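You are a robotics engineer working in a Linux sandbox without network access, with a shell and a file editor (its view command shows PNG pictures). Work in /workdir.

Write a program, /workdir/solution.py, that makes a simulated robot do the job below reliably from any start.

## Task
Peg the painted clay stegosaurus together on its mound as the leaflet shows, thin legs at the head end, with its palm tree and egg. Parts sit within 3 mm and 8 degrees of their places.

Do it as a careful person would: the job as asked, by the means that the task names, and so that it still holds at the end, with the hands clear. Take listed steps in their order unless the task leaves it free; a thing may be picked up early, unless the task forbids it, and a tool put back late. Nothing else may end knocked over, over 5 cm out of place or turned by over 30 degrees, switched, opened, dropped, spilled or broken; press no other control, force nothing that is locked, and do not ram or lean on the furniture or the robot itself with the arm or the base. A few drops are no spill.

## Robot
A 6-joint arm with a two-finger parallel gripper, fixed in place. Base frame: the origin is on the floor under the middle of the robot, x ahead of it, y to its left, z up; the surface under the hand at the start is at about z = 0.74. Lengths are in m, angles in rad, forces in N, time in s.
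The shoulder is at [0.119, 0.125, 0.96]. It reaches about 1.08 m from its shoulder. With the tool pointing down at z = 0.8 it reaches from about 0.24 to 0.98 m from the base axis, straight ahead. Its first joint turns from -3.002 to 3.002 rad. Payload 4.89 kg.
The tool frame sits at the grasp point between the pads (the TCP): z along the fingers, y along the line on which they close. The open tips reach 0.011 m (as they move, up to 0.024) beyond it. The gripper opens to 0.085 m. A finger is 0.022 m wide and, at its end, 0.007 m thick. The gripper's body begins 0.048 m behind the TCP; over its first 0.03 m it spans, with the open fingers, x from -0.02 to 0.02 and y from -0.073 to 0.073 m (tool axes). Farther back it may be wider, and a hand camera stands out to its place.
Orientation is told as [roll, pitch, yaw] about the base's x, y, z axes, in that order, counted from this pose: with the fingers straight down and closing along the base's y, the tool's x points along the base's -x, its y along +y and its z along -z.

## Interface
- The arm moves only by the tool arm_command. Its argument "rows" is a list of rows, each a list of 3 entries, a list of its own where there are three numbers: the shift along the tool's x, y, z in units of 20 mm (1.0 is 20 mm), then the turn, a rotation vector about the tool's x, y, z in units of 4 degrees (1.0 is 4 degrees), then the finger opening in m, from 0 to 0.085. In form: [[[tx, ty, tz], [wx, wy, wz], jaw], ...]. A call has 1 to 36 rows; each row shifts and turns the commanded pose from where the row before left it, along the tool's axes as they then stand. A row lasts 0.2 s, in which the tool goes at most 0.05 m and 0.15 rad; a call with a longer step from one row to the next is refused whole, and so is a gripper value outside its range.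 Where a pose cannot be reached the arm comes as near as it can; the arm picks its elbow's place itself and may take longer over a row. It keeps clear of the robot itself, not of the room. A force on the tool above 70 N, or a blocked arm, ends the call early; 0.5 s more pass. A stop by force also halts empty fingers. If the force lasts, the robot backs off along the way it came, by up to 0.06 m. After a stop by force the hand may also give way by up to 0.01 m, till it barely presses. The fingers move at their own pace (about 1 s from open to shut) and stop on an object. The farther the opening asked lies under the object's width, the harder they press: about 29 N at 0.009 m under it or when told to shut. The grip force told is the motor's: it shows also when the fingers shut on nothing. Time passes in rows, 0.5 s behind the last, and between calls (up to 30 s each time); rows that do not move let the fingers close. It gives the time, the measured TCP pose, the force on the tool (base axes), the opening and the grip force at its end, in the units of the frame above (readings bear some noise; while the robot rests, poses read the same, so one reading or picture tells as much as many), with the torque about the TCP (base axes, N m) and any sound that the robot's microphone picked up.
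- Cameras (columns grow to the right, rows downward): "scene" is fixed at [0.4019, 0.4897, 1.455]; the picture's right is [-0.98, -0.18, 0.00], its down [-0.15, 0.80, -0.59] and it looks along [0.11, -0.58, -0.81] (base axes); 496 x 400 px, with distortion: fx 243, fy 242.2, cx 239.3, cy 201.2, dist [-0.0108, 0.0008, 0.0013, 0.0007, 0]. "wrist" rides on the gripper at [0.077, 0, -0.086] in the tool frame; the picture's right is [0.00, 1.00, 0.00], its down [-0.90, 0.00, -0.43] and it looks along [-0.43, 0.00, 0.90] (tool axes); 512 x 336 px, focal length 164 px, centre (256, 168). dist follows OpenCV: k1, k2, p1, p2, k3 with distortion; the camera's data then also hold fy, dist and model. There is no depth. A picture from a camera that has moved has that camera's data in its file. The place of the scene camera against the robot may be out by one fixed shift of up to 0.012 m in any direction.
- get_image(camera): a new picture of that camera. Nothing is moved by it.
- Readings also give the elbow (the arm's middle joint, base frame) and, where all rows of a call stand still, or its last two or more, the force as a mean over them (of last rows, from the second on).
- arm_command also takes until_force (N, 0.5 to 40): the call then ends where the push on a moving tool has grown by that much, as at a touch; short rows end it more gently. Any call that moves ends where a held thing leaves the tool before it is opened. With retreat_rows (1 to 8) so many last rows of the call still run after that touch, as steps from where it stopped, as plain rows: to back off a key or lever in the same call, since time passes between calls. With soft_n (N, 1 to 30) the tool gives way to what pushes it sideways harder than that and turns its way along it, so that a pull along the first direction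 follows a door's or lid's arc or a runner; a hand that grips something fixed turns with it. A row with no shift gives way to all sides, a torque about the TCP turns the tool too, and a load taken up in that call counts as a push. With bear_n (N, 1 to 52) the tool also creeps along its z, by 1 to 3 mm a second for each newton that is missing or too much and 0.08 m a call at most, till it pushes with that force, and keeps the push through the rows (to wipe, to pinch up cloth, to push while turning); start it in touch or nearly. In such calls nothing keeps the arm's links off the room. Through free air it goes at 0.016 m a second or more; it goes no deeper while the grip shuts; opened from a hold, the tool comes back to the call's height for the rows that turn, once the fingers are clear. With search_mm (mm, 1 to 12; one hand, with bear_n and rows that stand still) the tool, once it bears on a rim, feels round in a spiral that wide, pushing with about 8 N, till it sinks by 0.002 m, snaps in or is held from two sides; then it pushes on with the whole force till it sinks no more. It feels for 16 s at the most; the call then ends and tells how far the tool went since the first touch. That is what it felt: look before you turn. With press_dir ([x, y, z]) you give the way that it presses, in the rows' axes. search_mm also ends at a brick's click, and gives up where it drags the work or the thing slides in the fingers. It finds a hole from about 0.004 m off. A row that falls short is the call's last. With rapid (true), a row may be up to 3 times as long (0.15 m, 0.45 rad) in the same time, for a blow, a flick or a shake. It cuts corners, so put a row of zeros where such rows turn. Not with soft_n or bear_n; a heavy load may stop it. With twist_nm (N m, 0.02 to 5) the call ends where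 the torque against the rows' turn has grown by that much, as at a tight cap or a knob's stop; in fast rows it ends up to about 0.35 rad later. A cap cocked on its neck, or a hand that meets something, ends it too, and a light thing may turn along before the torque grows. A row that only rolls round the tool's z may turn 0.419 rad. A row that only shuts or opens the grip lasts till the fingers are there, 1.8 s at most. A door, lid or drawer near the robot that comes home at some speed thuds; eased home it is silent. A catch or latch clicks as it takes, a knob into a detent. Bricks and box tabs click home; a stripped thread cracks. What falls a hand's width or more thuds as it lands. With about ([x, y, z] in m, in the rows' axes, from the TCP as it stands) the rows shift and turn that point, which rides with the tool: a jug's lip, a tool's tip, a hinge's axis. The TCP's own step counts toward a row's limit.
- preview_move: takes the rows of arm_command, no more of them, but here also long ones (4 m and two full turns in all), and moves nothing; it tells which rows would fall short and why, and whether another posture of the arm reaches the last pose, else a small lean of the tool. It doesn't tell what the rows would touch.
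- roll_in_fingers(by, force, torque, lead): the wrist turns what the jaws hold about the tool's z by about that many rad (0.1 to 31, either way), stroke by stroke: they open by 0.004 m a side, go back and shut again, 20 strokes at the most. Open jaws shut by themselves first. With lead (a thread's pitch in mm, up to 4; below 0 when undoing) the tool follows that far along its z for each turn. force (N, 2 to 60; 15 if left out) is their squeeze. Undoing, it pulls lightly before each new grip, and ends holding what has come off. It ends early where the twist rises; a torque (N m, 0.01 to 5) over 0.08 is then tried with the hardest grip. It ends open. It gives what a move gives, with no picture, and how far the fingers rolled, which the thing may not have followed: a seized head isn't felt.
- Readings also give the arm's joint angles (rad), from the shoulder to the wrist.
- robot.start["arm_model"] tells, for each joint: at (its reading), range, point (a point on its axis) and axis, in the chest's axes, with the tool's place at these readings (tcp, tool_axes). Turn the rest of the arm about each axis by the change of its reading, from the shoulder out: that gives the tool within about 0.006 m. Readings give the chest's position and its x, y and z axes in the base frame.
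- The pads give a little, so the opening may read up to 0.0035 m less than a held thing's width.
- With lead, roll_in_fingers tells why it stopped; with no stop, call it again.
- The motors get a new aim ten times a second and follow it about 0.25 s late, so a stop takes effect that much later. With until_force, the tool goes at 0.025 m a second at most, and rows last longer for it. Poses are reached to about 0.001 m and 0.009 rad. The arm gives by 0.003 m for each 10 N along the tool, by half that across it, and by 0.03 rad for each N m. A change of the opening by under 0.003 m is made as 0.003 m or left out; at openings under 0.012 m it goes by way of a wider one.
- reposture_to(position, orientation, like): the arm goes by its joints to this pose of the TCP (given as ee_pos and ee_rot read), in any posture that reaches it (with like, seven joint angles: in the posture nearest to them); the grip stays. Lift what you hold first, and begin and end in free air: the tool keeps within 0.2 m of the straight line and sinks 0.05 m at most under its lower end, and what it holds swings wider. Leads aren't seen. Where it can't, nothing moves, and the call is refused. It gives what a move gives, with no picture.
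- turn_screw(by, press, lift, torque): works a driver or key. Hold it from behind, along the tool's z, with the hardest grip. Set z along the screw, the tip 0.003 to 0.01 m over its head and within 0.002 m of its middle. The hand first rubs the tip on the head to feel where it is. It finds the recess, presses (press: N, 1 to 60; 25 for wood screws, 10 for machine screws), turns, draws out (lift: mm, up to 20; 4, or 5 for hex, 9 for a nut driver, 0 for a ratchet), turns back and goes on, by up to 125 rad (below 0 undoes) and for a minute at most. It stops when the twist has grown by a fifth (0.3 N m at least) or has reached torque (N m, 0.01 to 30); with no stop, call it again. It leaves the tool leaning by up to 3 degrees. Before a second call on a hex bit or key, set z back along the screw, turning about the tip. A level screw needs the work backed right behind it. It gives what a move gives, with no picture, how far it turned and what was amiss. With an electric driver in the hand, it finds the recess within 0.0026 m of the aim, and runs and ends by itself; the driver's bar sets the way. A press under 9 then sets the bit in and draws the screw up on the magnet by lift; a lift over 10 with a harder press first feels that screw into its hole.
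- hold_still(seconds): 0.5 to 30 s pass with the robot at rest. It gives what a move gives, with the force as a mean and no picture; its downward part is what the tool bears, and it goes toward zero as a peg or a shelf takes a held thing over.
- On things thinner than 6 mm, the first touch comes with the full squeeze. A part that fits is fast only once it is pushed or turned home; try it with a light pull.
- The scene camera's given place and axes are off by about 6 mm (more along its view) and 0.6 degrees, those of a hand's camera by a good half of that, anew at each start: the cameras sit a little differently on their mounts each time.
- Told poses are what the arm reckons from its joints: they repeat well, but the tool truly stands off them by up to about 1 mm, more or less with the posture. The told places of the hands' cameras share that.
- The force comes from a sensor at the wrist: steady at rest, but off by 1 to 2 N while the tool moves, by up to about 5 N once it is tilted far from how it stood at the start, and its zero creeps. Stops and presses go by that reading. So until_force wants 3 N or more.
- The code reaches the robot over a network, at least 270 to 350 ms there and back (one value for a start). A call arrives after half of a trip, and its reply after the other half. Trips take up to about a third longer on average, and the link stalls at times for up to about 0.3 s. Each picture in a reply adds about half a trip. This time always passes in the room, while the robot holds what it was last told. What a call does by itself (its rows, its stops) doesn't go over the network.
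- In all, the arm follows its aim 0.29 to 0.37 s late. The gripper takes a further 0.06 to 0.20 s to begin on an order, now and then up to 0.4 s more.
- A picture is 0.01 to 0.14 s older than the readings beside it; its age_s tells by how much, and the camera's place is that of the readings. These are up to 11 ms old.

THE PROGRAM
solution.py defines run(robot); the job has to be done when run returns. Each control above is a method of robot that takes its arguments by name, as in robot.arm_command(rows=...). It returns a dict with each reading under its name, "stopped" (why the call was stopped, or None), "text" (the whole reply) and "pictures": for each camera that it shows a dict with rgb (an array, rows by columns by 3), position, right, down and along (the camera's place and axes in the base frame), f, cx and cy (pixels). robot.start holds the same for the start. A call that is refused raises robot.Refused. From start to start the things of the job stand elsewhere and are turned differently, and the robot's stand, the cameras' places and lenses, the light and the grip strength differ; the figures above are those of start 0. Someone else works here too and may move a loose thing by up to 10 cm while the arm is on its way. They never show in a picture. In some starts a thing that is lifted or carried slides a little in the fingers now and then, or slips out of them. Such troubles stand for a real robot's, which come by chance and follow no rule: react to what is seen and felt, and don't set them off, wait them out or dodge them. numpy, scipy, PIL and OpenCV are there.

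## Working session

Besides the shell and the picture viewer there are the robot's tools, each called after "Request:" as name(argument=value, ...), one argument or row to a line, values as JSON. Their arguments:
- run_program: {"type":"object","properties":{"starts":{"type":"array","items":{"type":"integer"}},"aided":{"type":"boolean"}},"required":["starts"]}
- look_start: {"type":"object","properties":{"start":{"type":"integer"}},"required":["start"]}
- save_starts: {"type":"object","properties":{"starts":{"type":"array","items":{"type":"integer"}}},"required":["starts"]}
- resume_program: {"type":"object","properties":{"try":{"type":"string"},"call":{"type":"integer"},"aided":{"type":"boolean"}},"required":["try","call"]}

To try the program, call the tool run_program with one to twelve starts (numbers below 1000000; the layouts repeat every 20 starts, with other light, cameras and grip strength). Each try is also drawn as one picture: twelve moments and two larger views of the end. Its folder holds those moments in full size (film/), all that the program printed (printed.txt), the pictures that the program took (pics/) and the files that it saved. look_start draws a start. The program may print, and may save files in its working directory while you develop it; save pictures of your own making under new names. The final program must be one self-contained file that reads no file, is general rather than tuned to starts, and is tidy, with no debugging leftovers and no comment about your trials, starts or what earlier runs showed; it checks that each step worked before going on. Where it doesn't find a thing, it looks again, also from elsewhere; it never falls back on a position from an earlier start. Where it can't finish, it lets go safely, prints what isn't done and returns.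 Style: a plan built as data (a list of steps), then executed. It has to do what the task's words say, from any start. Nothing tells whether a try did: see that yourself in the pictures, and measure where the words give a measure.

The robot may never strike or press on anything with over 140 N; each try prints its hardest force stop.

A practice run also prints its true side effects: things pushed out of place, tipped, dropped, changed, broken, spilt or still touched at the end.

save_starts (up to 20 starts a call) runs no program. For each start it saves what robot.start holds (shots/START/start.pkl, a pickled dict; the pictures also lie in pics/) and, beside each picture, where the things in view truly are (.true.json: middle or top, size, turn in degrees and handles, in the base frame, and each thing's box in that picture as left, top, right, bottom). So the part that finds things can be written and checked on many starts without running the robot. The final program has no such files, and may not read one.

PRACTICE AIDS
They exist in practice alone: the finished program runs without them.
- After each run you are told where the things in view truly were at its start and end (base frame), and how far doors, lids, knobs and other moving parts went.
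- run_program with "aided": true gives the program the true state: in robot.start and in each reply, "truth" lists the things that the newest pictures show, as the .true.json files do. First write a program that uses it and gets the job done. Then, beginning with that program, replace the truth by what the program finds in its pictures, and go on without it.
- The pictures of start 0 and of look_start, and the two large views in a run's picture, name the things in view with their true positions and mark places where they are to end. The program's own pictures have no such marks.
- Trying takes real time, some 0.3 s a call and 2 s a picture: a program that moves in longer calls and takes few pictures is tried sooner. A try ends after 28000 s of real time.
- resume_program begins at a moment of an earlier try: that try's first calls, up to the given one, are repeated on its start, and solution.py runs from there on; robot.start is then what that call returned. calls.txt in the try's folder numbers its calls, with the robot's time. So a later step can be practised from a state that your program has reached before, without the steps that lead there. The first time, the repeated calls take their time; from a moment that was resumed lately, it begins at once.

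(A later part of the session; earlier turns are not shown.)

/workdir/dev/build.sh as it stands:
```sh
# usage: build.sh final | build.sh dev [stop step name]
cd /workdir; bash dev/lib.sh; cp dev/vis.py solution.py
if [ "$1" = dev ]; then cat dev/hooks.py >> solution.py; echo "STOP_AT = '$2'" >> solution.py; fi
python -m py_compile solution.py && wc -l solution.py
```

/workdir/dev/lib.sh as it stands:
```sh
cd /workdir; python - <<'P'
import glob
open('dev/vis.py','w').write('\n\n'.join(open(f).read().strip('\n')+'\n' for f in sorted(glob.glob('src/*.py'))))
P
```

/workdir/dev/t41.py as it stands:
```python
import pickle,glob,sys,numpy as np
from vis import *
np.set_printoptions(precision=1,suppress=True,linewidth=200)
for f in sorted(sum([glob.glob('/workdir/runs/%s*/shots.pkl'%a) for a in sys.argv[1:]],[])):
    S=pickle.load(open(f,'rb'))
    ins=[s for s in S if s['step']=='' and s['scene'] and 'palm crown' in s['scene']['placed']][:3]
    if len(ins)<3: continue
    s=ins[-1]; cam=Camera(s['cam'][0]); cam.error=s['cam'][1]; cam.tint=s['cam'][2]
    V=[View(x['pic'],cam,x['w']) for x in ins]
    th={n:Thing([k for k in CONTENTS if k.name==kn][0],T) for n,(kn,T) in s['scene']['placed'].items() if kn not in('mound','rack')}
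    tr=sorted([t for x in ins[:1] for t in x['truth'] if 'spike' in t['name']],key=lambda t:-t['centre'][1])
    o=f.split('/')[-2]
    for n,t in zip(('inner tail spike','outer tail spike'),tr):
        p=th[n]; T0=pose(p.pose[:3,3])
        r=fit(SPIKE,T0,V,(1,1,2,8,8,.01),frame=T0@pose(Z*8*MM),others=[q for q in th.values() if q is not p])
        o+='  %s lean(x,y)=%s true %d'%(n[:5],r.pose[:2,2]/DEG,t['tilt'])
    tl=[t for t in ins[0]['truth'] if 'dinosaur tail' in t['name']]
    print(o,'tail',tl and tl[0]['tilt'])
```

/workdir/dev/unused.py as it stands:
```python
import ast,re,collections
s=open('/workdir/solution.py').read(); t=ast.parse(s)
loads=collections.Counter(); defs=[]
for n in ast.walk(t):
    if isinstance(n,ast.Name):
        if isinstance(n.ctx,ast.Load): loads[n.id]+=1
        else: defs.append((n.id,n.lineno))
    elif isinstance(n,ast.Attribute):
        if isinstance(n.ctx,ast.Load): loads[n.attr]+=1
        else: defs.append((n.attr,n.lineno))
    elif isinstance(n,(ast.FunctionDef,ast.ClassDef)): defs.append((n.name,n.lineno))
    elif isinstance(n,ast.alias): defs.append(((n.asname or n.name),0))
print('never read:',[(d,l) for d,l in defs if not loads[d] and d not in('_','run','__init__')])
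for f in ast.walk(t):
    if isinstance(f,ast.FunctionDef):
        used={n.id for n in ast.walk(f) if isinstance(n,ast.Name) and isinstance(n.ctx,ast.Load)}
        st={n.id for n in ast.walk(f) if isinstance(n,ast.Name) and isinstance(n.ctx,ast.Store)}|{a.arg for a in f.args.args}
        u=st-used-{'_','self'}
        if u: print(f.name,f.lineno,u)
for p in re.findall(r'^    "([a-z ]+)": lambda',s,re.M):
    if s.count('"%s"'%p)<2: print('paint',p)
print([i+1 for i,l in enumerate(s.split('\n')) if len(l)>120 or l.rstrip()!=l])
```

```bash
cd /workdir && bash dev/build.sh final && python dev/unused.py && python -m py_compile solution.py && grep -n -i -E "truth|pickle|open\(|debug|start [0-9]|run [0-9]" solution.py; wc -l solution.py; sed -n 1,330p solution.py
```

```text
2088 solution.py
never read: []
[]
2088 solution.py
"""Peg the clay stegosaurus together on its mound, in the order of the leaflet.

The wrist camera is first calibrated on the holes of the mound. Parts are found by their paint and
measured by fitting outline models to the pictures. PLAN lists the steps; each one is picked,
measured in the hand, pegged in under a force guard, let go and checked by eye.
"""
from collections import namedtuple
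from itertools import chain, islice, permutations, product

import cv2
import numpy as np
from scipy.optimize import least_squares
from scipy.spatial import ConvexHull
from scipy.spatial.transform import Rotation

MM = 0.001
DEG = np.pi / 180
X, Y, Z = np.eye(3)


# ---------------------------------------------------------------------------------------------
# Poses: 4 x 4 matrices, metres and radians
# ---------------------------------------------------------------------------------------------

def pose(place=(0, 0, 0), axes=np.eye(3)):
    T = np.eye(4)
    T[:3, :3], T[:3, 3] = axes, place
    return T


def turn(vector, about=(0, 0, 0)):
    """The rotation by this rotation vector about a point."""
    R = Rotation.from_rotvec(vector).as_matrix()
    return pose(np.asarray(about) - R @ about, R)


def flat_pose(x, y, z, yaw):
    return pose((x, y, z)) @ turn(Z * yaw)


def shifted(T, shift):
    return pose(shift) @ T


def at_height(T, z):
    return shifted(T, Z * (z - T[2, 3]))


def inverse(T):
    return pose(-T[:3, :3].T @ T[:3, 3], T[:3, :3].T)


def apply(T, points):
    return np.asarray(points) @ T[:3, :3].T + T[:3, 3]


def unit(vector):
    return vector / np.linalg.norm(vector)


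def rotvec(T):
    return Rotation.from_matrix(T[:3, :3]).as_rotvec()


def heading(T):
    return np.arctan2(T[1, 0], T[0, 0])


def roll_of(T):
    return np.arctan2(T[2, 1], T[2, 2])


def angle_between(a, b):
    return np.arccos(np.clip(a @ b, -1, 1))


def swing(a, b):
    """The shortest rotation vector that takes direction a to direction b."""
    axis = np.cross(a, b)
    size = np.linalg.norm(axis)
    return axis / size * angle_between(a, b) if size > 1e-9 else np.zeros(3)


def ramp(value, zero, one):
    return np.clip((value - zero) / (one - zero), 0, 1)


# ---------------------------------------------------------------------------------------------
# The kit. Sizes are in mm. A part's frame has its origin at the foot, x toward the head, z up.
# ---------------------------------------------------------------------------------------------

MOUND_HEIGHT = 20 * MM
RACK_HEIGHT = 14 * MM
BOARD_THICKNESS = 12 * MM
LEAST_BOARD_AREA = 0.18
TABLE_GUESS = 0.74

Piece = namedtuple("Piece", "paint points normal", defaults=[None])

# A solid is bounded by planes that face these ways.
FACINGS = np.unique([np.round(unit(np.array(v, float)), 6) for v in product(range(-2, 3), repeat=3) if any(v)], axis=0)


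def lathe(profile, count=24):
    """Points of a round solid, from (z, radius) pairs."""
    angles = np.arange(count) * 2 * np.pi / count
    return np.array([[r * np.cos(a), r * np.sin(a), z] for z, r in profile for a in angles]) * MM


def loft(sections, power=2.0, count=40):
    """Points of a flat-bellied solid, from (x, half width, half height, middle height) sections."""
    angles = np.arange(count) * 2 * np.pi / count
    ring = np.c_[np.cos(angles), np.sin(angles)]
    ring = np.sign(ring) * abs(ring) ** (2 / power)
    return np.array([[x, w * a, max(0, z + h * b)] for x, w, h, z in sections for a, b in ring]) * MM


def block(xs, ys, zs):
    return np.array(list(product(xs, ys, zs)), float) * MM


def round_hole(x, y, z, radius):
    return Piece("hole", lathe([(z, radius)], 16) + np.array([x, y, 0]) * MM, Z)


class Kind:
    """A sort of part: convex pieces, how it stands in the kit, and where it is gripped.

    symmetry: the turns about z that leave it the same (0 for a round part).
    stand: the height of its foot over the board. sunk: how deep it stands in its rack.
    grip: the point between the pads, the width there, and how far the tips reach past that point.
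    wobble: the degrees by which it may tilt between the pads.
    play: how far it may stand from where it was fixed, in mm along and degrees about its own axes.
    rolls: whether it is long and round about x, so that it may lie on its side or back.
    """

    def __init__(self, name, pieces, symmetry=1, stand=0.0, grip=((0, 0, 0), 0, 0), wobble=0.0,
                 play=(1, 1, 0.05, 0.01, 0.01, 0.3), rolls=False):
        self.name, self.pieces, self.symmetry = name, pieces, symmetry
        self.wobble, self.play, self.rolls = wobble, play, rolls
        self.paint = pieces[0].paint
        self.stand = stand * MM
        self.sunk = RACK_HEIGHT - self.stand if stand else 0.0
        self.grip_point, self.width, self.overlap = np.array(grip[0]) * MM, grip[1] * MM, grip[2] * MM
        self.solids = [piece.points for piece in pieces if piece.paint != "hole"]
        self.points = np.vstack(self.solids)
        self.middle = (self.points.min(0) + self.points.max(0)) / 2
        painted = np.vstack([piece.points for piece in pieces if piece.paint == self.paint])
        self.paint_middle = (painted.min(0) + painted.max(0)) / 2
        self.paint_radius = np.linalg.norm(painted - self.paint_middle, axis=1).max()
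        self.painted_area = ConvexHull(painted).area / 4
        self.radius = np.linalg.norm(self.points - self.middle, axis=1).max()
        self.bounds = np.array([(points @ FACINGS.T).max(0) for points in self.solids])
        self.skin = np.vstack([skin_points(points, np.clip(self.radius / 20, 2.5 * MM, 6 * MM))
                               for points in self.solids])

    def gap(self, points):
        """The least distance of points in this frame from the part; below 0 where one lies inside."""
        points = points[np.linalg.norm(points - self.middle, axis=1) < self.radius + 0.03]
        heights = points @ FACINGS.T
        return min((heights - bounds).max(1).min(initial=0.03) for bounds in self.bounds)


class Thing:
    """A part and its pose; home is the pose that it began with, views are the pictures that it was found in.

    standing: whether it stands upright on the board or in a rack.
    """

    def __init__(self, kind, T, views=(), standing=False):
        self.kind, self.pose, self.home, self.views, self.standing = kind, T, T, list(views), standing

    @property
    def middle(self):
        return apply(self.pose, self.kind.middle)

    def solids(self):
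        return [apply(self.pose, points) for points in self.kind.solids]

    def hides(self, eye, points):
        """Which points lie behind this thing, as seen from the eye."""
        back = inverse(self.pose)
        start = apply(back, eye)
        rays = apply(back, points) - start
        passing = np.linalg.norm(np.cross(self.kind.middle - start, rays), axis=1) / np.linalg.norm(rays, axis=1)
        near, hidden = passing < self.kind.radius, np.zeros(len(points), bool)
        if near.any():
            rates = rays[near] @ FACINGS.T + 1e-12
            for bounds in self.kind.bounds:
                shares = (bounds - FACINGS @ start) / rates
                enter, leave = np.where(rates < 0, shares, 0).max(1), np.where(rates > 0, shares, 9).min(1)
                hidden[near] |= (enter < leave) & (enter < 0.98)
        return hidden


def skin_points(points, gap):
    """Points spread over the surface of a convex solid, about a gap apart."""
    faces = points[ConvexHull(points, qhull_options="QJ").simplices]
    spread = []
    for a, b, c in faces:
        n = int(max(np.linalg.norm(b - a), np.linalg.norm(c - a), np.linalg.norm(c - b)) / gap) + 1
        i, j = np.triu_indices(n + 1)
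        spread.append(a + np.outer(i / n, b - a) + np.outer((j - i) / n, c - a))
    spread = np.vstack(spread)
    return spread[np.unique(np.round(spread / gap), axis=0, return_index=True)[1]]


def leg_kind(name, radius):
    return Kind(name, [
        Piece("green", lathe([(18.3, radius - 0.17), (44.5, radius - 0.68), (46, radius - 1.68)], 32)),
        Piece("cuff", lathe([(12, radius), (17.5, radius)])),
        Piece(None, lathe([(0, 1.8), (1.5, 2.6), (12, 2.6)], 12)),
        Piece("peg", lathe([(46, 2.6), (54.5, 2.6), (56, 1.7)], 12)),
    ], symmetry=0, stand=2, grip=((0, 0, 30), 2 * radius, 12))


def plate_kind(paint, half_width, waist, top):
    outline = [(5.5, 15), (half_width, waist - 1), (half_width, waist + 1), (1.2, top)]
    blade = np.vstack([block((-x, x), (-3.2, 3.2), [z]) for x, z in outline])
    return Kind(paint + " plate", [Piece(paint, blade), Piece(paint, block((-5.7, 5.7), (-2.6, 2.6), (0, 16)))],
                symmetry=2, stand=2, grip=((0, 0, 28), 7, 6))


def body_kind():
    half = [(0, 28, 41.3), (22, 27.8, 40.5), (40, 25.9, 39), (54, 23.3, 34), (64, 20.4, 29.8), (71.7, 16.5, 24)]
    pieces = [Piece("green", loft([(s * x, w, h, 15.7) for x, w, h in half for s in (-1, 1) if x or s > 0], 2.38))]
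    for x, z, slope in [(-52, 50.4, 2.1), (-27, 55.4, 0.75), (0, 56.6, 0), (27, 55.4, -0.75), (52, 50.4, -2.1)]:
        rim = np.vstack([block([x + s * 6.1], (-3.03, 3.03), [z + s * slope]) for s in (-1, 1)])
        pieces.append(Piece("hole", rim, Z))
    pieces += [Piece("hole", block([s * 71.7], (-4, 4), (10, 18)), s * X) for s in (-1, 1)]
    return Kind("body", pieces, symmetry=2, grip=((0, 0, 22), 57, 10), play=(1.5, 1, 0.2, 0.4, 0.4, 0.7), rolls=True)


def crown_kind():
    angles = np.arange(16) * np.pi / 8
    leaf = np.array([[17.85 + 8.8 * np.cos(a), 5.2 * np.sin(a), z] for a in angles for z in (11.4, 15.8)]) * MM
    pieces = [Piece("green", apply(turn(Z * k * np.pi / 4), leaf)) for k in range(8)]
    return Kind("palm crown", pieces + [Piece("green", lathe([(0, 8.4), (20, 8), (26, 3)]))],
                symmetry=8, grip=((0, 0, 13.5), 54, 8.5))


THIN_LEG = leg_kind("thin leg", 10)
THICK_LEG = leg_kind("thick leg", 13)
BODY = body_kind()
HEAD = Kind("head", [
    Piece("green", loft([(0, 14.76, 15.6, 10.72), (31.3, 11.59, 12.17, 10.84)])),
    Piece("green", loft([(29.3, 11.83, 11.18, 9.67), (34.3, 13.55, 13.06, 9.89), (41.3, 13.69, 13.69, 9.6),
                         (49.3, 11.64, 12.32, 9.64), (56.3, 9.34, 9.33, 9.19), (61.3, 5.28, 5.43, 9.51),
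                         (63, 2, 1.8, 9.57)])),
    Piece("peg", block((-17.3, 0), (-4, 4), (7, 15))),
], grip=((27, 0, 10.5), 26, 7.5), rolls=True)
HEAD_EYES = np.array([[46.5, 11, 17], [46.5, -11, 17]]) * MM
TAIL = Kind("tail", [
    Piece("green", loft([(0, 14.87, 15.7, 10.4), (-30.8, 12.84, 13.33, 9), (-62.8, 9.97, 11.97, 7.78),
                         (-88.8, 7.54, 8.44, 7.06), (-91.1, 5.53, 6.21, 7)])),
    Piece("peg", block((0, 17.5), (-4, 4), (7, 15))),
    round_hole(-48, 0, 20.7, 2.06), round_hole(-76, 0, 16.6, 2.06),
], grip=((-30, 0, 9.5), 26, 7), play=(1.5, 1, 0.4, 1, 1, 1), rolls=True)
YELLOW_PLATE = plate_kind("yellow", 9.5, 24.3, 34.9)
ORANGE_PLATE = plate_kind("orange", 11.1, 26.5, 40)
RED_PLATE = plate_kind("red", 12.5, 29.6, 47)
SPIKE = Kind("tail spike", [
    Piece("cream", lathe([(17.2, 5), (20, 6.2), (26, 5.9), (34, 4), (43.5, 0.8)], 20)),
    Piece("peg", lathe([(0, 1.1), (1.2, 1.8), (17, 1.8)], 12)),
], symmetry=0, stand=1, grip=((0, 0, 22.5), 12, 5.5), wobble=3)
EGG = Kind("egg", [
    Piece("blue", lathe([(0, 6), (3.5, 8), (11, 9.7), (17, 9.6), (22, 7.7), (25.5, 5), (27.8, 1)], 32)),
], symmetry=0, stand=7, grip=((0, 0, 14.5), 20, 4))
TRUNK = Kind("palm trunk", [
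    Piece("bark", lathe([(12, 8.6), (60, 7.9), (110.5, 6.85)])),
    Piece(None, lathe([(0, 2), (1.5, 3), (12, 3)], 12)),
    Piece("peg", lathe([(111, 3.2), (119, 3.2), (121, 2)], 12)),
], symmetry=0, stand=2, grip=((0, 0, 90), 15.2, 8), play=(0.5, 0.5, 0.2, 1, 1, 0.01))
CROWN = crown_kind()

# The mound's frame lies on its top, amid the four leg holes; the egg's hollow is at the head end.
MOUND_HOLES = np.array([[30, 15.5, 0], [30, -15.5, 0], [-30, 15.5, 0], [-30, -15.5, 0], [-82, -43, 0]]) * MM
MOUND_OUTLINE = np.array([[128 * np.sign(np.cos(a)) * abs(np.cos(a)) ** 0.5,
                           72 * np.sign(np.sin(a)) * abs(np.sin(a)) ** 0.5, z]
                          for a in np.arange(40) * np.pi / 20 for z in (-20, 0)]) * MM
MOUND = Kind("mound", [Piece(None, MOUND_OUTLINE), round_hole(75, 36, 0, 9)]
             + [round_hole(x, y, 0, 2.8) for x, y, _ in MOUND_HOLES / MM])


def rack_hole(kind):
    """The radius in mm of the hole in which a part stands in its rack; 0 for a slot."""
    return 0 if kind.symmetry else {SPIKE: 2.3, EGG: 9}.get(kind, 3.2)


def rack_kind(slots):
    """The strip that holds parts of these kinds at these poses; its frame lies on its top."""
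    places = np.array([T[:2, 3] for _, T in slots]) / MM
    pieces = [Piece(None, block(*zip(places.min(0) - 19, places.max(0) + 19), (-RACK_HEIGHT / MM, 0)))]
    for (kind, T), (x, y) in zip(slots, places):
        if rack_hole(kind):
            pieces.append(round_hole(x, y, 0, rack_hole(kind)))
        else:
            pieces.append(Piece("hole", apply(at_height(T, 0), block((-6.5, 6.5), (-3.4, 3.4), [0])), Z))
    return Kind("rack", pieces)


# What the kit holds, in the order in which it is told apart: large things first.
CONTENTS = [BODY, TAIL, HEAD, CROWN, THICK_LEG, THICK_LEG, THIN_LEG, THIN_LEG, TRUNK, EGG, RED_PLATE,
            ORANGE_PLATE, ORANGE_PLATE, YELLOW_PLATE, YELLOW_PLATE, SPIKE, SPIKE]


# ---------------------------------------------------------------------------------------------
# The hand, as boxes in the tool frame
# ---------------------------------------------------------------------------------------------

DOWN = pose(axes=np.diag([-1.0, 1.0, -1.0]))
WIDE_OPEN = 0.085
ARM_BASE, HOUSING_RADIUS = np.array([0.06, 0, 0.96]), 0.06


def tip_reach(opening):
    """How far the finger tips stand beyond the tool point."""
    return 0.024 - 0.057 * (1 - np.sqrt(1 - ((opening / 2 - 0.0063) / 0.057) ** 2))


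def finger_boxes(opening):
    """Pads, finger links and palm, each as its low and its high corner."""
    tip, inner = tip_reach(opening) / MM, opening / 2 / MM
    boxes = [[(-20, -73, -80), (20, 73, -48)]]
    for half_depth, near, far, low, high in [
            (11, inner, inner + 7.5, tip - 38, tip),
            (11, inner + 6, inner + 14, tip - 38, tip - 17),
            (19.5, inner + 1, inner + 20, tip - 52, tip - 38),
            (19.5, min(inner + 1, 0.6 * inner + 8), min(inner + 45, 75), -50, tip - 50)]:
        boxes += [[(-half_depth, near, low), (half_depth, far, high)],
```

```bash
cd /workdir && cat dev/hooks.py && cat src/e_arm.py && grep -n "def fit_held" -A32 src/d_vision.py
```

```text
# ======================= dev hooks (never in the final program) =======================
import pickle, time, sys, traceback
np.set_printoptions(precision=2, suppress=True, linewidth=220)
LOG = open('log.txt', 'w'); SHOTS = []; ST = {'job': None, 'step': ''}
def log(*a):
    print(*a, file=LOG); LOG.flush()
_print = print
def print(*a, **k):
    _print(*a, **k)
    if not k: log('PRINT', *a)
def ps(T):
    return '%s rv%s' % (np.round(T[:3, 3] * 1e3, 1), np.round(rotvec(T) / DEG, 1))
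def now():
    return '%6.1f' % ST['job'].arm.reading['time']
_fit = fit
def fit(kind, guess, views, spread, *a, **k):
    r = _fit(kind, guess, views, spread, *a, **k)
    who = [f.name for f in traceback.extract_stack()[-4:-1]]
    if ('candidates' not in who or r.support > .35) and 'find_host' not in who and 'fitted' not in who and not ST.get('quiet'):
        c = kind.grip_point
        log('   fit', who[-2:], kind.name, 'hand' if k.get('in_hand') else '', 'v', [v.n for v in views], 'sup %.2f n %d err %.2f' % r[1:],
            'd', np.round((apply(r.pose, c) - apply(guess, c)) * 1e3, 2), np.round(rotvec(r.pose @ inverse(guess)) / DEG, 1), 'at', np.round(apply(r.pose, kind.middle) * 1e3, 1), 'hd %.1f' % (heading(r.pose) / DEG))
    return r
_look = Arm.look
def look(self):
    got = self.robot.get_image(camera='wrist'); pic = got['pictures']['wrist']
    v = View(pic, self.camera, self.width); v.n = len(SHOTS); j = ST['job']
    sc = j.scene
    SHOTS.append(dict(pic=pic, w=self.width, ee=self.pose, step=ST['step'], who=[f.name for f in traceback.extract_stack()[-4:-1]], truth=got.get('truth'), time=self.reading['time'],
        held=j.held and (j.held.kind.name, j.held.pose.copy()), cam=(self.camera.mount, self.camera.error, self.camera.tint),
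        scene=sc and dict(board=(sc.board.frame.copy(), sc.board.half_size), loose=[(t.kind.name, t.pose.copy()) for t in sc.loose], placed={n: (t.kind.name, t.pose.copy()) for n, t in sc.fixed.items()})))
    tr = ''
    if got.get('truth') and ST['step']:
        key = ST['kind'].name.split()[-1]; p = self.pose[:3, 3]
        c = [t for t in got['truth'] if key in t['name']]
        if c:
            t = min(c, key=lambda t: np.linalg.norm(np.array(t['centre']) - p)); tr = 'TRUTH %s %s yaw %s tilt %s' % (t['name'], t['centre'], t['yaw'], t['tilt'])
    log(now(), 'look', v.n, tr)
    return v
Arm.look = look
_follow = Arm.follow
def follow(self, legs, rest=1, **o):
    ok = _follow(self, legs, rest, **o); who = [f.name for f in traceback.extract_stack()[-3:-1]]
    y, l = yaw_and_lean(self.pose)
    log(now(), '/'.join(who), np.round(self.pose[:3, 3] * 1e3, 1), 'yaw %.0f' % (y / DEG), 'lean', np.round(l[:2] / DEG, 1), 'e', np.round((self.pose - (legs[-1][0] if legs else self.aim))[:3, 3] * 1e3, 1), 'F', self.force, 'w %.1f' % (self.width * 1e3),
        '' if ok else 'STOP ' + str(self.reading['stopped'])[:40 if ST.setdefault('n', []).append(1) or len(ST['n']) > 1 else 400], self.reading.get('sound') or self.reading.get('sounds') or '')
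    return ok
Arm.follow = follow
_carry = Job.carry_out
def carry_out(self, step):
    ST['step'] = step.name; ST['kind'] = step.kind; log('=====', step.name, 'cpu %.1f' % time.process_time())
    if step.name == STOP_AT: raise Unfinished('dev stop')
    _carry(self, step)
Job.carry_out = carry_out
_init = Job.__init__
def init(self, robot):
    ST['job'] = self; _init(self, robot)
Job.__init__ = init
_cal = calibrate
def calibrate(camera, views, mound):
    T, e = _cal(camera, views, mound)
    log('calibrated', None if T is None else ps(T), e, ps(camera.error), 'tint', camera.tint); return T, e
_way = choose_way
def choose_way(*a, **k):
    w = _way(*a, **k); log('   way', w and (ps(w.grasp.pose @ DOWN), 'w %.0f' % (w.grasp.width / MM), 'spin %.0f' % (w.spin / DEG))); return w
_off = Scene.stand_off
def stand_off(self, step, views):
    r = _off(self, step, views); log('   OFF', step.name, len(views), None if r is None else round(r * 1e3, 1)); return r
Scene.stand_off = stand_off
_insp = Job.inspect
def inspect(self):
    log('===== inspect'); ST['step'] = ''; return _insp(self)
Job.inspect = inspect
_ws = whole_steps
def whole_steps(tool, goal, point, inward):
    n = _ws(tool, goal, point, inward); log('   tip miss', np.round((apply(goal, point) - apply(tool, point)) * 1e3, 2), 'steps', np.round(n[:3] / GRID), np.round(n[3:] / NOTCH)); return n
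Job.whole_steps = None
def truth_of(thing, T):
    tr = SHOTS[-1]['truth']
    if not tr: return ''
    key = thing.kind.name.split()[-1]; m = apply(T, thing.kind.middle)
    c = [t for t in tr if key in t['name'] and not (key == 'tail' and 'spike' in t['name'])]
    if not c: return ''
    t = min(c, key=lambda t: np.linalg.norm(np.array(t['centre']) - m))
    return '%s true-believed %s yaw %s (%.1f) tilt %s (%.1f)' % (key, np.round((np.array(t['centre']) - m) * 1e3, 1), t['yaw'], heading(T) / DEG, t['tilt'], angle_between(T[:3, 2], Z) / DEG)
_sight = Job.sight
def sight(self, step):
    ok = _sight(self, step); h = self.held; host = self.scene.fixed[step.host]; tool = self.arm.pose
    log('   SIGHT', truth_of(h, tool @ h.pose), '| as gripped', truth_of(h, tool @ h.home).split('believed')[-1].split('yaw')[0], '|', truth_of(host, host.pose), '' if ok else 'HOST LOST')
    return ok
Job.sight = sight
_run = run
def run(robot):
    try:
        _run(robot)
    except Exception:
        log(traceback.format_exc()); _print(traceback.format_exc())
    finally:
        log('cpu %.1f' % time.process_time())
        pickle.dump(SHOTS, open('shots.pkl', 'wb'))
_mo = Scene.make_out
def make_out(self, kind, views, near):
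    ST['quiet'] = True; t = time.process_time()
    s, p = _mo(self, kind, views, near); ST['quiet'] = False
    log('   MADE OUT', kind.name, 'near', np.round(near * 1e3), 'score %.2f' % s, p and (np.round(p.middle * 1e3), 'roll %.0f' % (roll_of(p.pose) / DEG), 'standing' if p.standing else '', truth_of(p, p.pose)), 'cpu %.0f' % (time.process_time() - t)); return s, p
Scene.make_out = make_out
for _name in ('sweep', 'set_down', 'put_back', 'push_on', 'set_upright', 'seek'):
    def _wrap(f, name=_name):
        def g(self, *a, **k):
            log('  >>', name.upper(), 'cpu %.0f' % time.process_time()); return f(self, *a, **k)
        return g
    setattr(Job, _name, _wrap(getattr(Job, _name)))
# ---------------------------------------------------------------------------------------------
# The arm
# ---------------------------------------------------------------------------------------------

MAX_ROWS = 36
MAX_YAW, MAX_LEAN, MAX_STRETCH = 140 * DEG, 61 * DEG, 0.785

# The arm reaches its poses in whole steps of about this length and angle.
GRID, NOTCH = 1.08 * MM, 0.009


def tool_pose(place, yaw=0.0, pitch=0.0):
    """A pose of the tool: fingers down, pitched about the closing line, then turned about the vertical."""
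    return pose(place) @ turn(Z * yaw) @ turn(Y * pitch) @ DOWN


def yaw_and_lean(tool):
    """A tool pose's turn about the vertical, and the rotation vector of its lean before that turn."""
    _, _, z, w = Rotation.from_matrix((tool @ DOWN)[:3, :3]).as_quat()
    yaw = (2 * np.arctan2(z, w) + np.pi) % (2 * np.pi) - np.pi
    return yaw, rotvec(turn(-Z * yaw) @ tool @ DOWN)


def reachable(tool):
    """Whether the arm takes up this pose with some room left in its joints."""
    yaw, lean = yaw_and_lean(tool)
    if abs(yaw) > MAX_YAW or np.linalg.norm(lean) > MAX_LEAN:
        return False
    last, middle, forearm = wrist_joints(tool)
    return np.linalg.norm(forearm - ARM_BASE) < MAX_STRETCH and unit(middle - last) @ tool[:3, 0] > -0.96


def within_reach(tool):
    """A pose drawn in toward the robot as far as the arm's length demands."""
    while np.linalg.norm(wrist_joints(tool)[2] - ARM_BASE) > MAX_STRETCH:
        tool = shifted(tool, unit(ARM_BASE - at_height(tool, ARM_BASE[2])[:3, 3]) * 5 * MM)
    return tool


def between(start, goal, shares):
    """Tool poses on the straight way; the wrist never turns through its back."""
    (yaw_a, lean_a), (yaw_b, lean_b) = yaw_and_lean(start), yaw_and_lean(goal)
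    return [pose(start[:3, 3] + share * (goal - start)[:3, 3]) @ turn(Z * (yaw_a + share * (yaw_b - yaw_a)))
            @ turn(lean_a + share * (lean_b - lean_a)) @ DOWN for share in shares]


def separation(start, goal):
    """The length of that way and the angle turned along it."""
    (yaw_a, lean_a), (yaw_b, lean_b) = yaw_and_lean(start), yaw_and_lean(goal)
    return np.linalg.norm((goal - start)[:3, 3]), np.hypot(yaw_b - yaw_a, np.linalg.norm(lean_b - lean_a))


def nudged(T, nudge):
    """A pose shifted by the first three numbers and turned about its origin by the last three."""
    return pose(nudge[:3]) @ turn(nudge[3:], T[:3, 3]) @ T


def whole_steps(tool, goal, point, inward):
    """The nudge of whole steps that best brings a point of the tool onto its line to the goal.

    The shift does the coarse part; a notch of lean moves the point by less and does the rest.
    """
    across = np.eye(3) - np.outer(inward, inward)
    miss, askew = apply(goal, point) - apply(tool, point), rotvec(goal @ inverse(tool))
    options = []
    for notches in product((0, -1, 1), repeat=3):
        lean = np.array(notches) * NOTCH
        rest = across @ (miss - np.cross(lean, tool[:3, :3] @ point))
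        shift = np.round(rest / GRID) * GRID
        cost = (np.linalg.norm(across @ (rest - shift)) + 1.2 * np.sum((askew - lean) ** 2)
                + 0.12 * MM * (lean.any() or shift.any()) + 0.02 * MM * np.count_nonzero(lean))
        options.append((cost, np.r_[shift, lean]))
    return min(options, key=lambda option: option[0])[1]


class Arm:
    """Moves the tool through poses; keeps the latest readings, and as aim the pose that was commanded."""

    def __init__(self, robot):
        self.robot, self.reading = robot, robot.start
        self.aim, self.jaw = self.pose, min(self.width, WIDE_OPEN)
        self.camera = Camera(inverse(self.pose) @ told_camera_pose(robot.start["pictures"]["wrist"]))

    @property
    def pose(self):
        axes = Rotation.from_euler("xyz", self.reading["ee_rot"]).as_matrix()
        return pose(self.reading["ee_pos"], axes) @ DOWN

    @property
    def width(self):
        return self.reading["grip_width"]

    @property
    def force(self):
        return np.array(self.reading["ft_force"], float)

    def follow(self, legs, rest=1, **options):
        """Go along legs, each a goal and the shift per row; False if the arm was stopped on the way."""
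        rows = []
        for goal, pace in legs:
            length, angle = separation(self.aim, goal)
            count = int(np.ceil(max(length / pace, angle / min(0.13, 6 * pace)) - 1e-3))
            steps = np.r_[0.5, np.ones(count - 1), 0.5] if count > 1 else np.ones(count)
            for T in between(self.aim, goal, np.cumsum(steps) / max(count, 1)):
                step, self.aim = inverse(self.aim) @ T, T
                rows.append([(step[:3, 3] / 0.02).tolist(), (rotvec(step) / (4 * DEG)).tolist(), self.jaw])
        rows += [[[0, 0, 0], [0, 0, 0], self.jaw]] * rest
        for first in range(0, len(rows), MAX_ROWS):
            self.reading = self.robot.arm_command(rows=rows[first:first + MAX_ROWS], **options)
            if self.reading["stopped"]:
                self.aim = self.pose
                return False
        length, angle = separation(self.aim, self.pose)
        if length > 6 * MM or angle > 3 * DEG:
            self.aim = self.pose
            return False
        return True

    def feel(self, goals, force, pace=4 * MM):
        """Go slowly through these poses till the push grows by this force; True if it did not."""
        return self.follow([(goal, pace) for goal in goals], until_force=force)

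    def grip(self, opening):
        self.jaw = float(np.clip(opening, 0, WIDE_OPEN))
        self.follow([])

    def look(self):
        return View(self.robot.get_image(camera="wrist")["pictures"]["wrist"], self.camera, self.width)
277:def fit_held(held, view):
278-    """A held part's pose on the tool: much as it was gripped, unless the picture shows that it has slid.
279-
280-    A part that was not standing may have turned as the fingers shut.
281-    """
282-    kind = held.kind
283-
284-    def fitted(spread, **options):
285-        return fit(kind, held.home, [view], spread, frame=pose(apply(held.home, kind.grip_point)), in_hand=True,
286-                   **options)
287-
288-    def covered(result):
289-        solids = [apply(view.tool @ result.pose, piece.points) for piece in kind.pieces if piece.paint == kind.paint]
290-        return (2 * view.paint(SHADED.get(kind.paint, kind.paint))[view.cover(solids) > view.pads] - 1).sum()
291-
292-    if not held.standing:
293-        result = fitted((1.2, 1.2, 1.2, 4, 4, 3 if kind.symmetry else 0.01))
294-        return result.pose if result.support > 0.4 else held.home
295-    down = view.tool[:3, :3].T @ -Z
296-    firm = fitted((0.25, 0.4, 0.15, 0.6 + kind.wobble, 0.4 + kind.wobble, 1.5), reaches=REACHES[1:])
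297-    spread = (0.6, 0.4, 3, 0.6 + kind.wobble, 0.5 if kind is EGG else 3, 1.5)
298-    slid = [fitted(spread, first=down * slide * MM) for slide in (0, 4, 8, 12)]
299-    slid = [result for result in slid if result.support > 0.5 and covered(result) > 0.93 * covered(firm) - 5]
300-    if slid:
301-        best = min(slid, key=lambda result: result.misfit + 8 * np.linalg.norm((result.pose - firm.pose)[:3, 3]))
302-        if best.misfit < firm.misfit - 0.2:
303-            return best.pose
304-    return firm.pose if firm.support > 0.4 else held.home
305-
306-
307-# ---------------------------------------------------------------------------------------------
308-# Finding things: pictures are laid on a level plane and matched with footprints
309-# ---------------------------------------------------------------------------------------------
```

```bash
cd /workdir && grep -n "outer tail spike" -A22 runs/038_start60/log.txt | cut -c1-220 | head -70; ls runs | sed 's/_start.*//' | sort | uniq -c | tail -20
```

```text
524:===== outer tail spike cpu 28.5
525-   way ('[ 0.  0. 41.] rv[ -0.  -0. -90.]', 'w 12', 'spin -90')
526- 484.5 close_on/travel [ 643.3 -185.5  833.6] yaw -90 lean [ 0.1 -0. ] e [ 0.7 -0.4  0.8] F [0.4 1.  0.4] w 27.4  
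527- 484.5 look 66 TRUTH cream tail spike [0.643, -0.185, 0.774] yaw -90.0 tilt 0
528-   fit ['remeasure', 'measure'] tail spike  v [66] sup 0.90 n 31 err 0.31 d [ 0.11 -0.28 -0.03] [-0.  0.  0.] at [ 642.7 -185.4  775. ] hd 0.4
529-   fit ['remeasure', 'measure'] tail spike  v [1, 2, 3, 66] sup 0.81 n 119 err 0.52 d [ 0.05 -0.14  0.02] [-0.  0.  0.] at [ 642.6 -185.3  775.1] hd 0.4
530- 488.8 go_down/feel [ 643.4 -185.4  794.6] yaw -90 lean [ 0.1 -0. ] e [ 0.8 -0.1  0.3] F [0.3 0.7 0.1] w 27.4  
531- 488.8 look 67 TRUTH cream tail spike [0.643, -0.185, 0.774] yaw -90.0 tilt 0
532-   fit ['remeasure', 'measure'] tail spike  v [67] sup 0.76 n 46 err 0.62 d [-0.3   0.95 -0.05] [-0.  0. -0.] at [ 642.3 -184.3  775. ] hd 0.4
533-   fit ['remeasure', 'measure'] tail spike  v [1, 2, 3, 66, 67] sup 0.75 n 165 err 0.60 d [-0.13  0.28 -0.11] [-0.  0. -0.] at [ 642.5 -185.   775. ] hd 0.4
534- 490.6 pick/close_on [ 642.2 -185.9  795.1] yaw -90 lean [ 0.1 -0. ] e [ 0.6 -0.6  0.8] F [-0.1  1.1  0.4] w 27.4  
535- 492.3 close_on/grip [ 642.2 -185.8  795.1] yaw -90 lean [ 0.1 -0. ] e [ 0.6 -0.5  0.8] F [0.  1.  0.2] w 12.2  
536- 498.4 peg/travel [738.4 -28.3 878.5] yaw -90 lean [ 0.3 -1.2] e [ 0.7 -0.1  0.5] F [0.6 0.  0.5] w 12.2  
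537- 498.4 look 68 TRUTH cream tail spike [0.738, -0.028, 0.858] yaw -90.0 tilt 4
538-   fit ['sight', 'measure_host'] tail  v [68] sup 1.00 n 136 err 0.07 d [0.1  0.94 0.13] [-0.3  0.1  0.4] at [737.8  10.9 820.2] hd 90.4
539-   SIGHT spike true-believed [-0.3 -0.4 -0.3] yaw -90.0 (0.6) tilt 4 (5.2) | as gripped  [-0.5 -0.1 -0.4]  | tail true-believed [ 0.2  0.1 -0.2] yaw -89.0 (90.4) tilt 2 (2.0) 
540- 501.0 advance/feel [740.8 -28.2 871.1] yaw -90 lean [-4.5 -1.6] e [0.8 0.2 0.3] F [0.1 0.7 0.4] w 12.2  
541-   tip miss [-1.09 -0.19 -0.3 ] steps [-1. -0.  0.] [0. 0. 0.]
542- 502.3 advance/feel [739.4 -28.7 869.1] yaw -90 lean [-4.5 -1.6] e [ 0.5 -0.2  0.5] F [0.3 0.5 0.4] w 12.2  
543-   tip miss [ 0.31  0.25 -0.5 ] steps [ 0.  0. -0.] [0. 0. 0.]
544- 504.4 advance/feel [740.  -28.3 860.4] yaw -90 lean [-4.5 -1.6] e [1.1 0.4 0.6] F [0.1 0.7 0.7] w 12.2  
545- 505.9 advance/feel [739.2 -29.1 854.4] yaw -90 lean [-4.5 -1.5] e [ 0.3 -0.2  0.6] F [0.5 1.7 0.5] w 12.2  
546- 507.9 straighten/feel [739.6 -27.7 854.5] yaw -90 lean [-4.5 -1.7] e [ 0.7 -1.   0.6] F [ 0.4 -0.3  0.9] w 12.2  
--
553:   OFF outer tail spike 1 2.6
554- 515.3 look_at/travel [732.2 -24.1 899.3] yaw -35 lean [  0.2 -30. ] e [ 0.6 -0.6  0.6] F [1.2 0.7 0. ] w 85.1  
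555- 515.3 look 70 TRUTH cream tail spike [0.739, -0.029, 0.831] yaw -90.0 tilt 8
556- 519.5 look_at/travel [732.1 -33.4 899.1] yaw 35 lean [ -0.2 -30. ] e [ 0.4 -0.3  0.4] F [1.3 0.2 0.5] w 85.1  
557- 519.5 look 71 TRUTH cream tail spike [0.739, -0.029, 0.831] yaw -90.0 tilt 8
558-   fit ['stand_off', 'measure_host'] tail  v [70, 71] sup 0.97 n 262 err 0.42 d [-0.21  1.46 -0.2 ] [-0.1 -0.6  0.2] at [737.4  11.5 819.9] hd 90.2
559-   fit ['stand_off', '<genexpr>'] tail spike  v [70, 71] sup 0.93 n 81 err 0.29 d [ 1.48 -1.71  0.1 ] [ 5.5  3.4 -0. ] at [738.8 -29.6 831.2] hd 0.3
560-   fit ['stand_off', '<genexpr>'] tail spike  v [70, 71] sup 0.93 n 81 err 0.29 d [ 1.49 -1.71  0.1 ] [ 5.5  3.5 -0. ] at [738.8 -29.6 831.2] hd 0.3
561:   OFF outer tail spike 2 0.2
562-===== egg cpu 30.0
563-   way ('[-5.3  1.4 35.1] rv[ -2.1 -15.9 -14.9]', 'w 20', 'spin -90')
564- 527.7 close_on/travel [ 723.1 -184.2  825.1] yaw -14 lean [  0.1 -16.3] e [ 0.5 -0.8 -0. ] F [1.1 0.6 0.2] w 35.0  
565- 527.7 look 72 TRUTH blue clay egg [0.728, -0.185, 0.772] yaw -90.0 tilt 0
566-   fit ['remeasure', 'measure'] egg  v [72] sup 1.00 n 35 err 0.09 d [-0.38 -0.22 -0.05] [ 0.  0. -0.] at [ 727.5 -185.   773.2] hd 0.4
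567-   fit ['remeasure', 'measure'] egg  v [1, 2, 3, 72] sup 1.00 n 102 err 0.10 d [-0.04 -0.21 -0.22] [ 0. -0.  0.] at [ 727.9 -185.   773. ] hd 0.4
568- 531.6 go_down/feel [ 723.3 -184.4  795. ] yaw -14 lean [  0.1 -16.3] e [ 0.7 -0.8  0.8] F [0.1 0.9 0.5] w 35.0  
569- 531.6 look 73 TRUTH blue clay egg [0.728, -0.185, 0.772] yaw -90.0 tilt 0
570-   fit ['remeasure', 'measure'] egg  v [73] sup 0.88 n 40 err 0.38 d [-0.   -0.04 -0.1 ] [ 0. -0.  0.] at [ 727.9 -185.   772.9] hd 0.4
571-   fit ['remeasure', 'measure'] egg  v [1, 2, 3, 72, 73] sup 0.96 n 141 err 0.18 d [ 0.08 -0.06 -0.16] [ 0. -0.  0.] at [ 727.9 -185.   772.9] hd 0.4
572- 534.3 close_on/grip [ 723.4 -184.1  794.1] yaw -15 lean [  0.1 -16.3] e [ 0.8 -0.5 -0.1] F [0.1 1.  0.6] w 18.6  
573- 542.5 peg/travel [696.9 196.6 821.8] yaw -15 lean [  0.1 -16.3] e [0.2 0.3 0.4] F [0.8 0.5 0.5] w 18.6  
574- 542.5 look 74 TRUTH blue clay egg [0.701, 0.195, 0.8] yaw -90.0 tilt 0
575-   fit ['sight', 'measure_host'] mound  v [74] sup 0.94 n 35 err 0.17 d [-0.48  0.39 -0.  ] [-0. -0.  0.] at [737.1 120.4 762.3] hd 90.1
576-   SIGHT egg true-believed [-1.9 -0.   1.1] yaw -90.0 (0.5) tilt 0 (0.4) | as gripped  [-0.4 -0.5 -0.6]  | mound true-believed [ 0.9 -0.4 -0.3] yaw -90.0 (90.1) tilt 0 (0.0) 
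577- 544.8 advance/feel [695.8 197.2 815.8] yaw -15 lean [  0.1 -16.3] e [0.7 0.3 0.2] F [0.6 0.6 0.5] w 18.6  
578-   tip miss [-0.88 -0.23 -0.23] steps [-1. -0.  0.] [0. 0. 0.]
579- 546.0 advance/feel [694.4 197.  813.9] yaw -15 lean [  0.1 -16.3] e [0.4 0.1 0.5] F [0.7 0.8 0.6] w 18.6  
580-   tip miss [ 0.52 -0.03 -0.53] steps [ 1. -0.  0.] [0. 1. 0.]
581- 547.4 advance/feel [695.5 197.1 811.5] yaw -15 lean [ -0.2 -15.5] e [0.4 0.2 0.2] F [0.7 0.7 0.7] w 18.6  
582-   tip miss [ 0.01 -0.06 -0.14] steps [ 0. -0.  0.] [0. 0. 0.]
583- 549.0 advance/feel [695.6 197.2 805.5] yaw -15 lean [ -0.2 -15.6] e [0.5 0.3 0.9] F [0.6 0.4 0.6] w 18.6  
--
698:   OFF outer tail spike 3 0.8
699-   fit ['stand_off', 'measure_host'] mound  v [84, 85, 86] sup 1.00 n 44 err 0.05 d [0.1  0.23 0.03] [ 0.  0. -0.] at [737.7 120.3 762.3] hd 90.0
700-   fit ['stand_off', '<genexpr>'] egg  v [84, 85, 86] sup 0.72 n 143 err 0.68 d [ 0.3  -0.41  0.11] [ 1.2 -0.3 -0. ] at [702.  194.9 779.3] hd 0.4
701-   fit ['stand_off', '<genexpr>'] egg  v [84, 85, 86] sup 0.71 n 143 err 0.70 d [ 0.28 -0.41  0.1 ] [ 1.  -0.1 -0. ] at [702.  194.9 779.3] hd 0.4
702-   OFF egg 3 0.1
703-   fit ['stand_off', 'measure_host'] mound  v [84, 85, 86] sup 0.98 n 45 err 0.10 d [0.1  0.23 0.03] [ 0.  0. -0.] at [737.7 120.3 762.3] hd 90.0
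704-   fit ['stand_off', '<genexpr>'] palm trunk  v [84, 85, 86] sup 0.49 n 105 err 1.30 d [-0.13  0.18 -2.39] [ 0.1 -0.   0. ] at [780.5  38.5 818.4] hd 0.4
705-   fit ['stand_off', '<genexpr>'] palm trunk  v [84, 85, 86] sup 0.48 n 104 err 1.31 d [-0.15  0.18 -2.44] [ 0.1 -0.   0. ] at [780.5  38.5 818.4] hd 0.4
706-   OFF palm trunk 3 -2.4
707-   fit ['stand_off', 'measure_host'] palm trunk  v [84, 85, 86] sup 0.49 n 101 err 1.20 d [-0.05  0.44 -0.02] [-0.   0.1  0. ] at [780.5  38.5 820.8] hd 0.4
708-   fit ['stand_off', '<genexpr>'] palm crown  v [84, 85, 86] sup 0.91 n 169 err 0.40 d [ 0.13 -0.02 -0.24] [ 0.6 -0.6  0.1] at [780.7  38.5 885. ] hd 0.5
709-   fit ['stand_off', '<genexpr>'] palm crown  v [84, 85, 86] sup 0.92 n 169 err 0.38 d [ 0.09 -0.01 -0.25] [ 0.6 -0.6  0.1] at [780.7  38.5 885. ] hd 0.5
710-   OFF palm crown 3 -0.2
711- 634.7 run/withdraw [ 717.7  187.8 1000.3] yaw -25 lean [ -0. -35.] e [-0.1  0.2  0.3] F [0.7 1.1 0.6] w 85.1  
      8 011
     12 012
     12 013
      3 014
      3 015
      2 016
      2 017
      3 018
      3 019
      4 020
      7 021
      5 022
     12 023
      5 024
     12 025
     10 034
      1 035
      1 036
      1 037
      8 038
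```

```bash
cd /workdir && bash dev/lib.sh && cd dev && python t41.py 023 034 038 2>&1 | tail -40
```

```text
023_start42  inner lean(x,y)=[ 0.4 -3.3] true 4  outer lean(x,y)=[ 1.7 -5.8] true 4 tail 2
023_start43  inner lean(x,y)=[ 3.9 -4.7] true 5  outer lean(x,y)=[ 1.7 -4.7] true 4 tail 2
023_start44  inner lean(x,y)=[ 1.5 -3.1] true 3  outer lean(x,y)=[4.6 0.8] true 4 tail 2
023_start45  inner lean(x,y)=[ 0.3 -2. ] true 3  outer lean(x,y)=[ 0.3 -7.3] true 7 tail 2
023_start46  inner lean(x,y)=[-0.2 -5.5] true 5  outer lean(x,y)=[ 1.4 -5.2] true 5 tail 2
023_start47  inner lean(x,y)=[ 1.  -4.2] true 5  outer lean(x,y)=[-0.8 -3.5] true 4 tail 2
023_start48  inner lean(x,y)=[ 0.4 -2.5] true 3  outer lean(x,y)=[ 5.1 -3.4] true 6 tail 2
023_start49  inner lean(x,y)=[ 0.6 -1.8] true 3  outer lean(x,y)=[ 1.  -6.1] true 5 tail 2
023_start50  inner lean(x,y)=[ 0.2 -3.1] true 4  outer lean(x,y)=[-0.3 -4.4] true 4 tail 2
023_start51  inner lean(x,y)=[-0.2 -2.1] true 3  outer lean(x,y)=[-2.9 -5.5] true 6 tail 2
023_start52  inner lean(x,y)=[-1.8 -2.5] true 4  outer lean(x,y)=[ 0.9 -4.3] true 3 tail 2
023_start53  inner lean(x,y)=[ 0.4 -2.8] true 3  outer lean(x,y)=[-2.8 -5.3] true 7 tail 2
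034_start102  inner lean(x,y)=[ 0.5 -2.9] true 3  outer lean(x,y)=[ 0.8 -3.4] true 3 tail 3
034_start106  inner lean(x,y)=[ 4.2 -5.5] true 6  outer lean(x,y)=[ 0.9 -3.2] true 3 tail 2
034_start110  inner lean(x,y)=[-0.2 -2.8] true 3  outer lean(x,y)=[ 0.1 -3.9] true 4 tail 3
034_start229  inner lean(x,y)=[ 2.  -4.7] true 5  outer lean(x,y)=[ 3.3 -3.9] true 4 tail 2
034_start257  inner lean(x,y)=[-0.  -1.9] true 3  outer lean(x,y)=[-0.8 -3.8] true 4 tail 2
034_start267  inner lean(x,y)=[-1.4 -5.7] true 6  outer lean(x,y)=[ 1.3 -4.1] true 3 tail 3
034_start282  inner lean(x,y)=[-1.9 -4.7] true 6  outer lean(x,y)=[ 0.9 -4.3] true 3 tail 2
034_start298  inner lean(x,y)=[ 3.2 -2.7] true 4  outer lean(x,y)=[ 1.7 -4.1] true 4 tail 3
034_start339  inner lean(x,y)=[ 0.7 -2.4] true 3  outer lean(x,y)=[ 1.6 -4.7] true 3 tail 3
034_start345  inner lean(x,y)=[-0.3 -4.9] true 6  outer lean(x,y)=[ 1.9 -4.6] true 4 tail 2
038_start60  inner lean(x,y)=[ 1.  -3.2] true 4  outer lean(x,y)=[ 5.2 -7.1] true 8 tail 2
038_start61  inner lean(x,y)=[ 2.6 -5.6] true 6  outer lean(x,y)=[ 3.5 -4.3] true 4 tail 2
038_start62  inner lean(x,y)=[ 1.9 -5.4] true 6  outer lean(x,y)=[ 0.9 -4.8] true 4 tail 2
038_start63  inner lean(x,y)=[ 0.1 -2.6] true 3  outer lean(x,y)=[ 1.  -4.3] true 4 tail 2
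038_start64  inner lean(x,y)=[ 0.2 -2.7] true 3  outer lean(x,y)=[ 0.6 -4.1] true 4 tail 2
038_start65  inner lean(x,y)=[-3.4 -1.8] true 4  outer lean(x,y)=[ 0.6 -4.3] true 4 tail 2
038_start66  inner lean(x,y)=[ 0.7 -2.8] true 3  outer lean(x,y)=[ 1.2 -5.1] true 5 tail 2
038_start67  inner lean(x,y)=[-2.9 -2.1] true 4  outer lean(x,y)=[ 0.8 -4.6] true 4 tail 2
```

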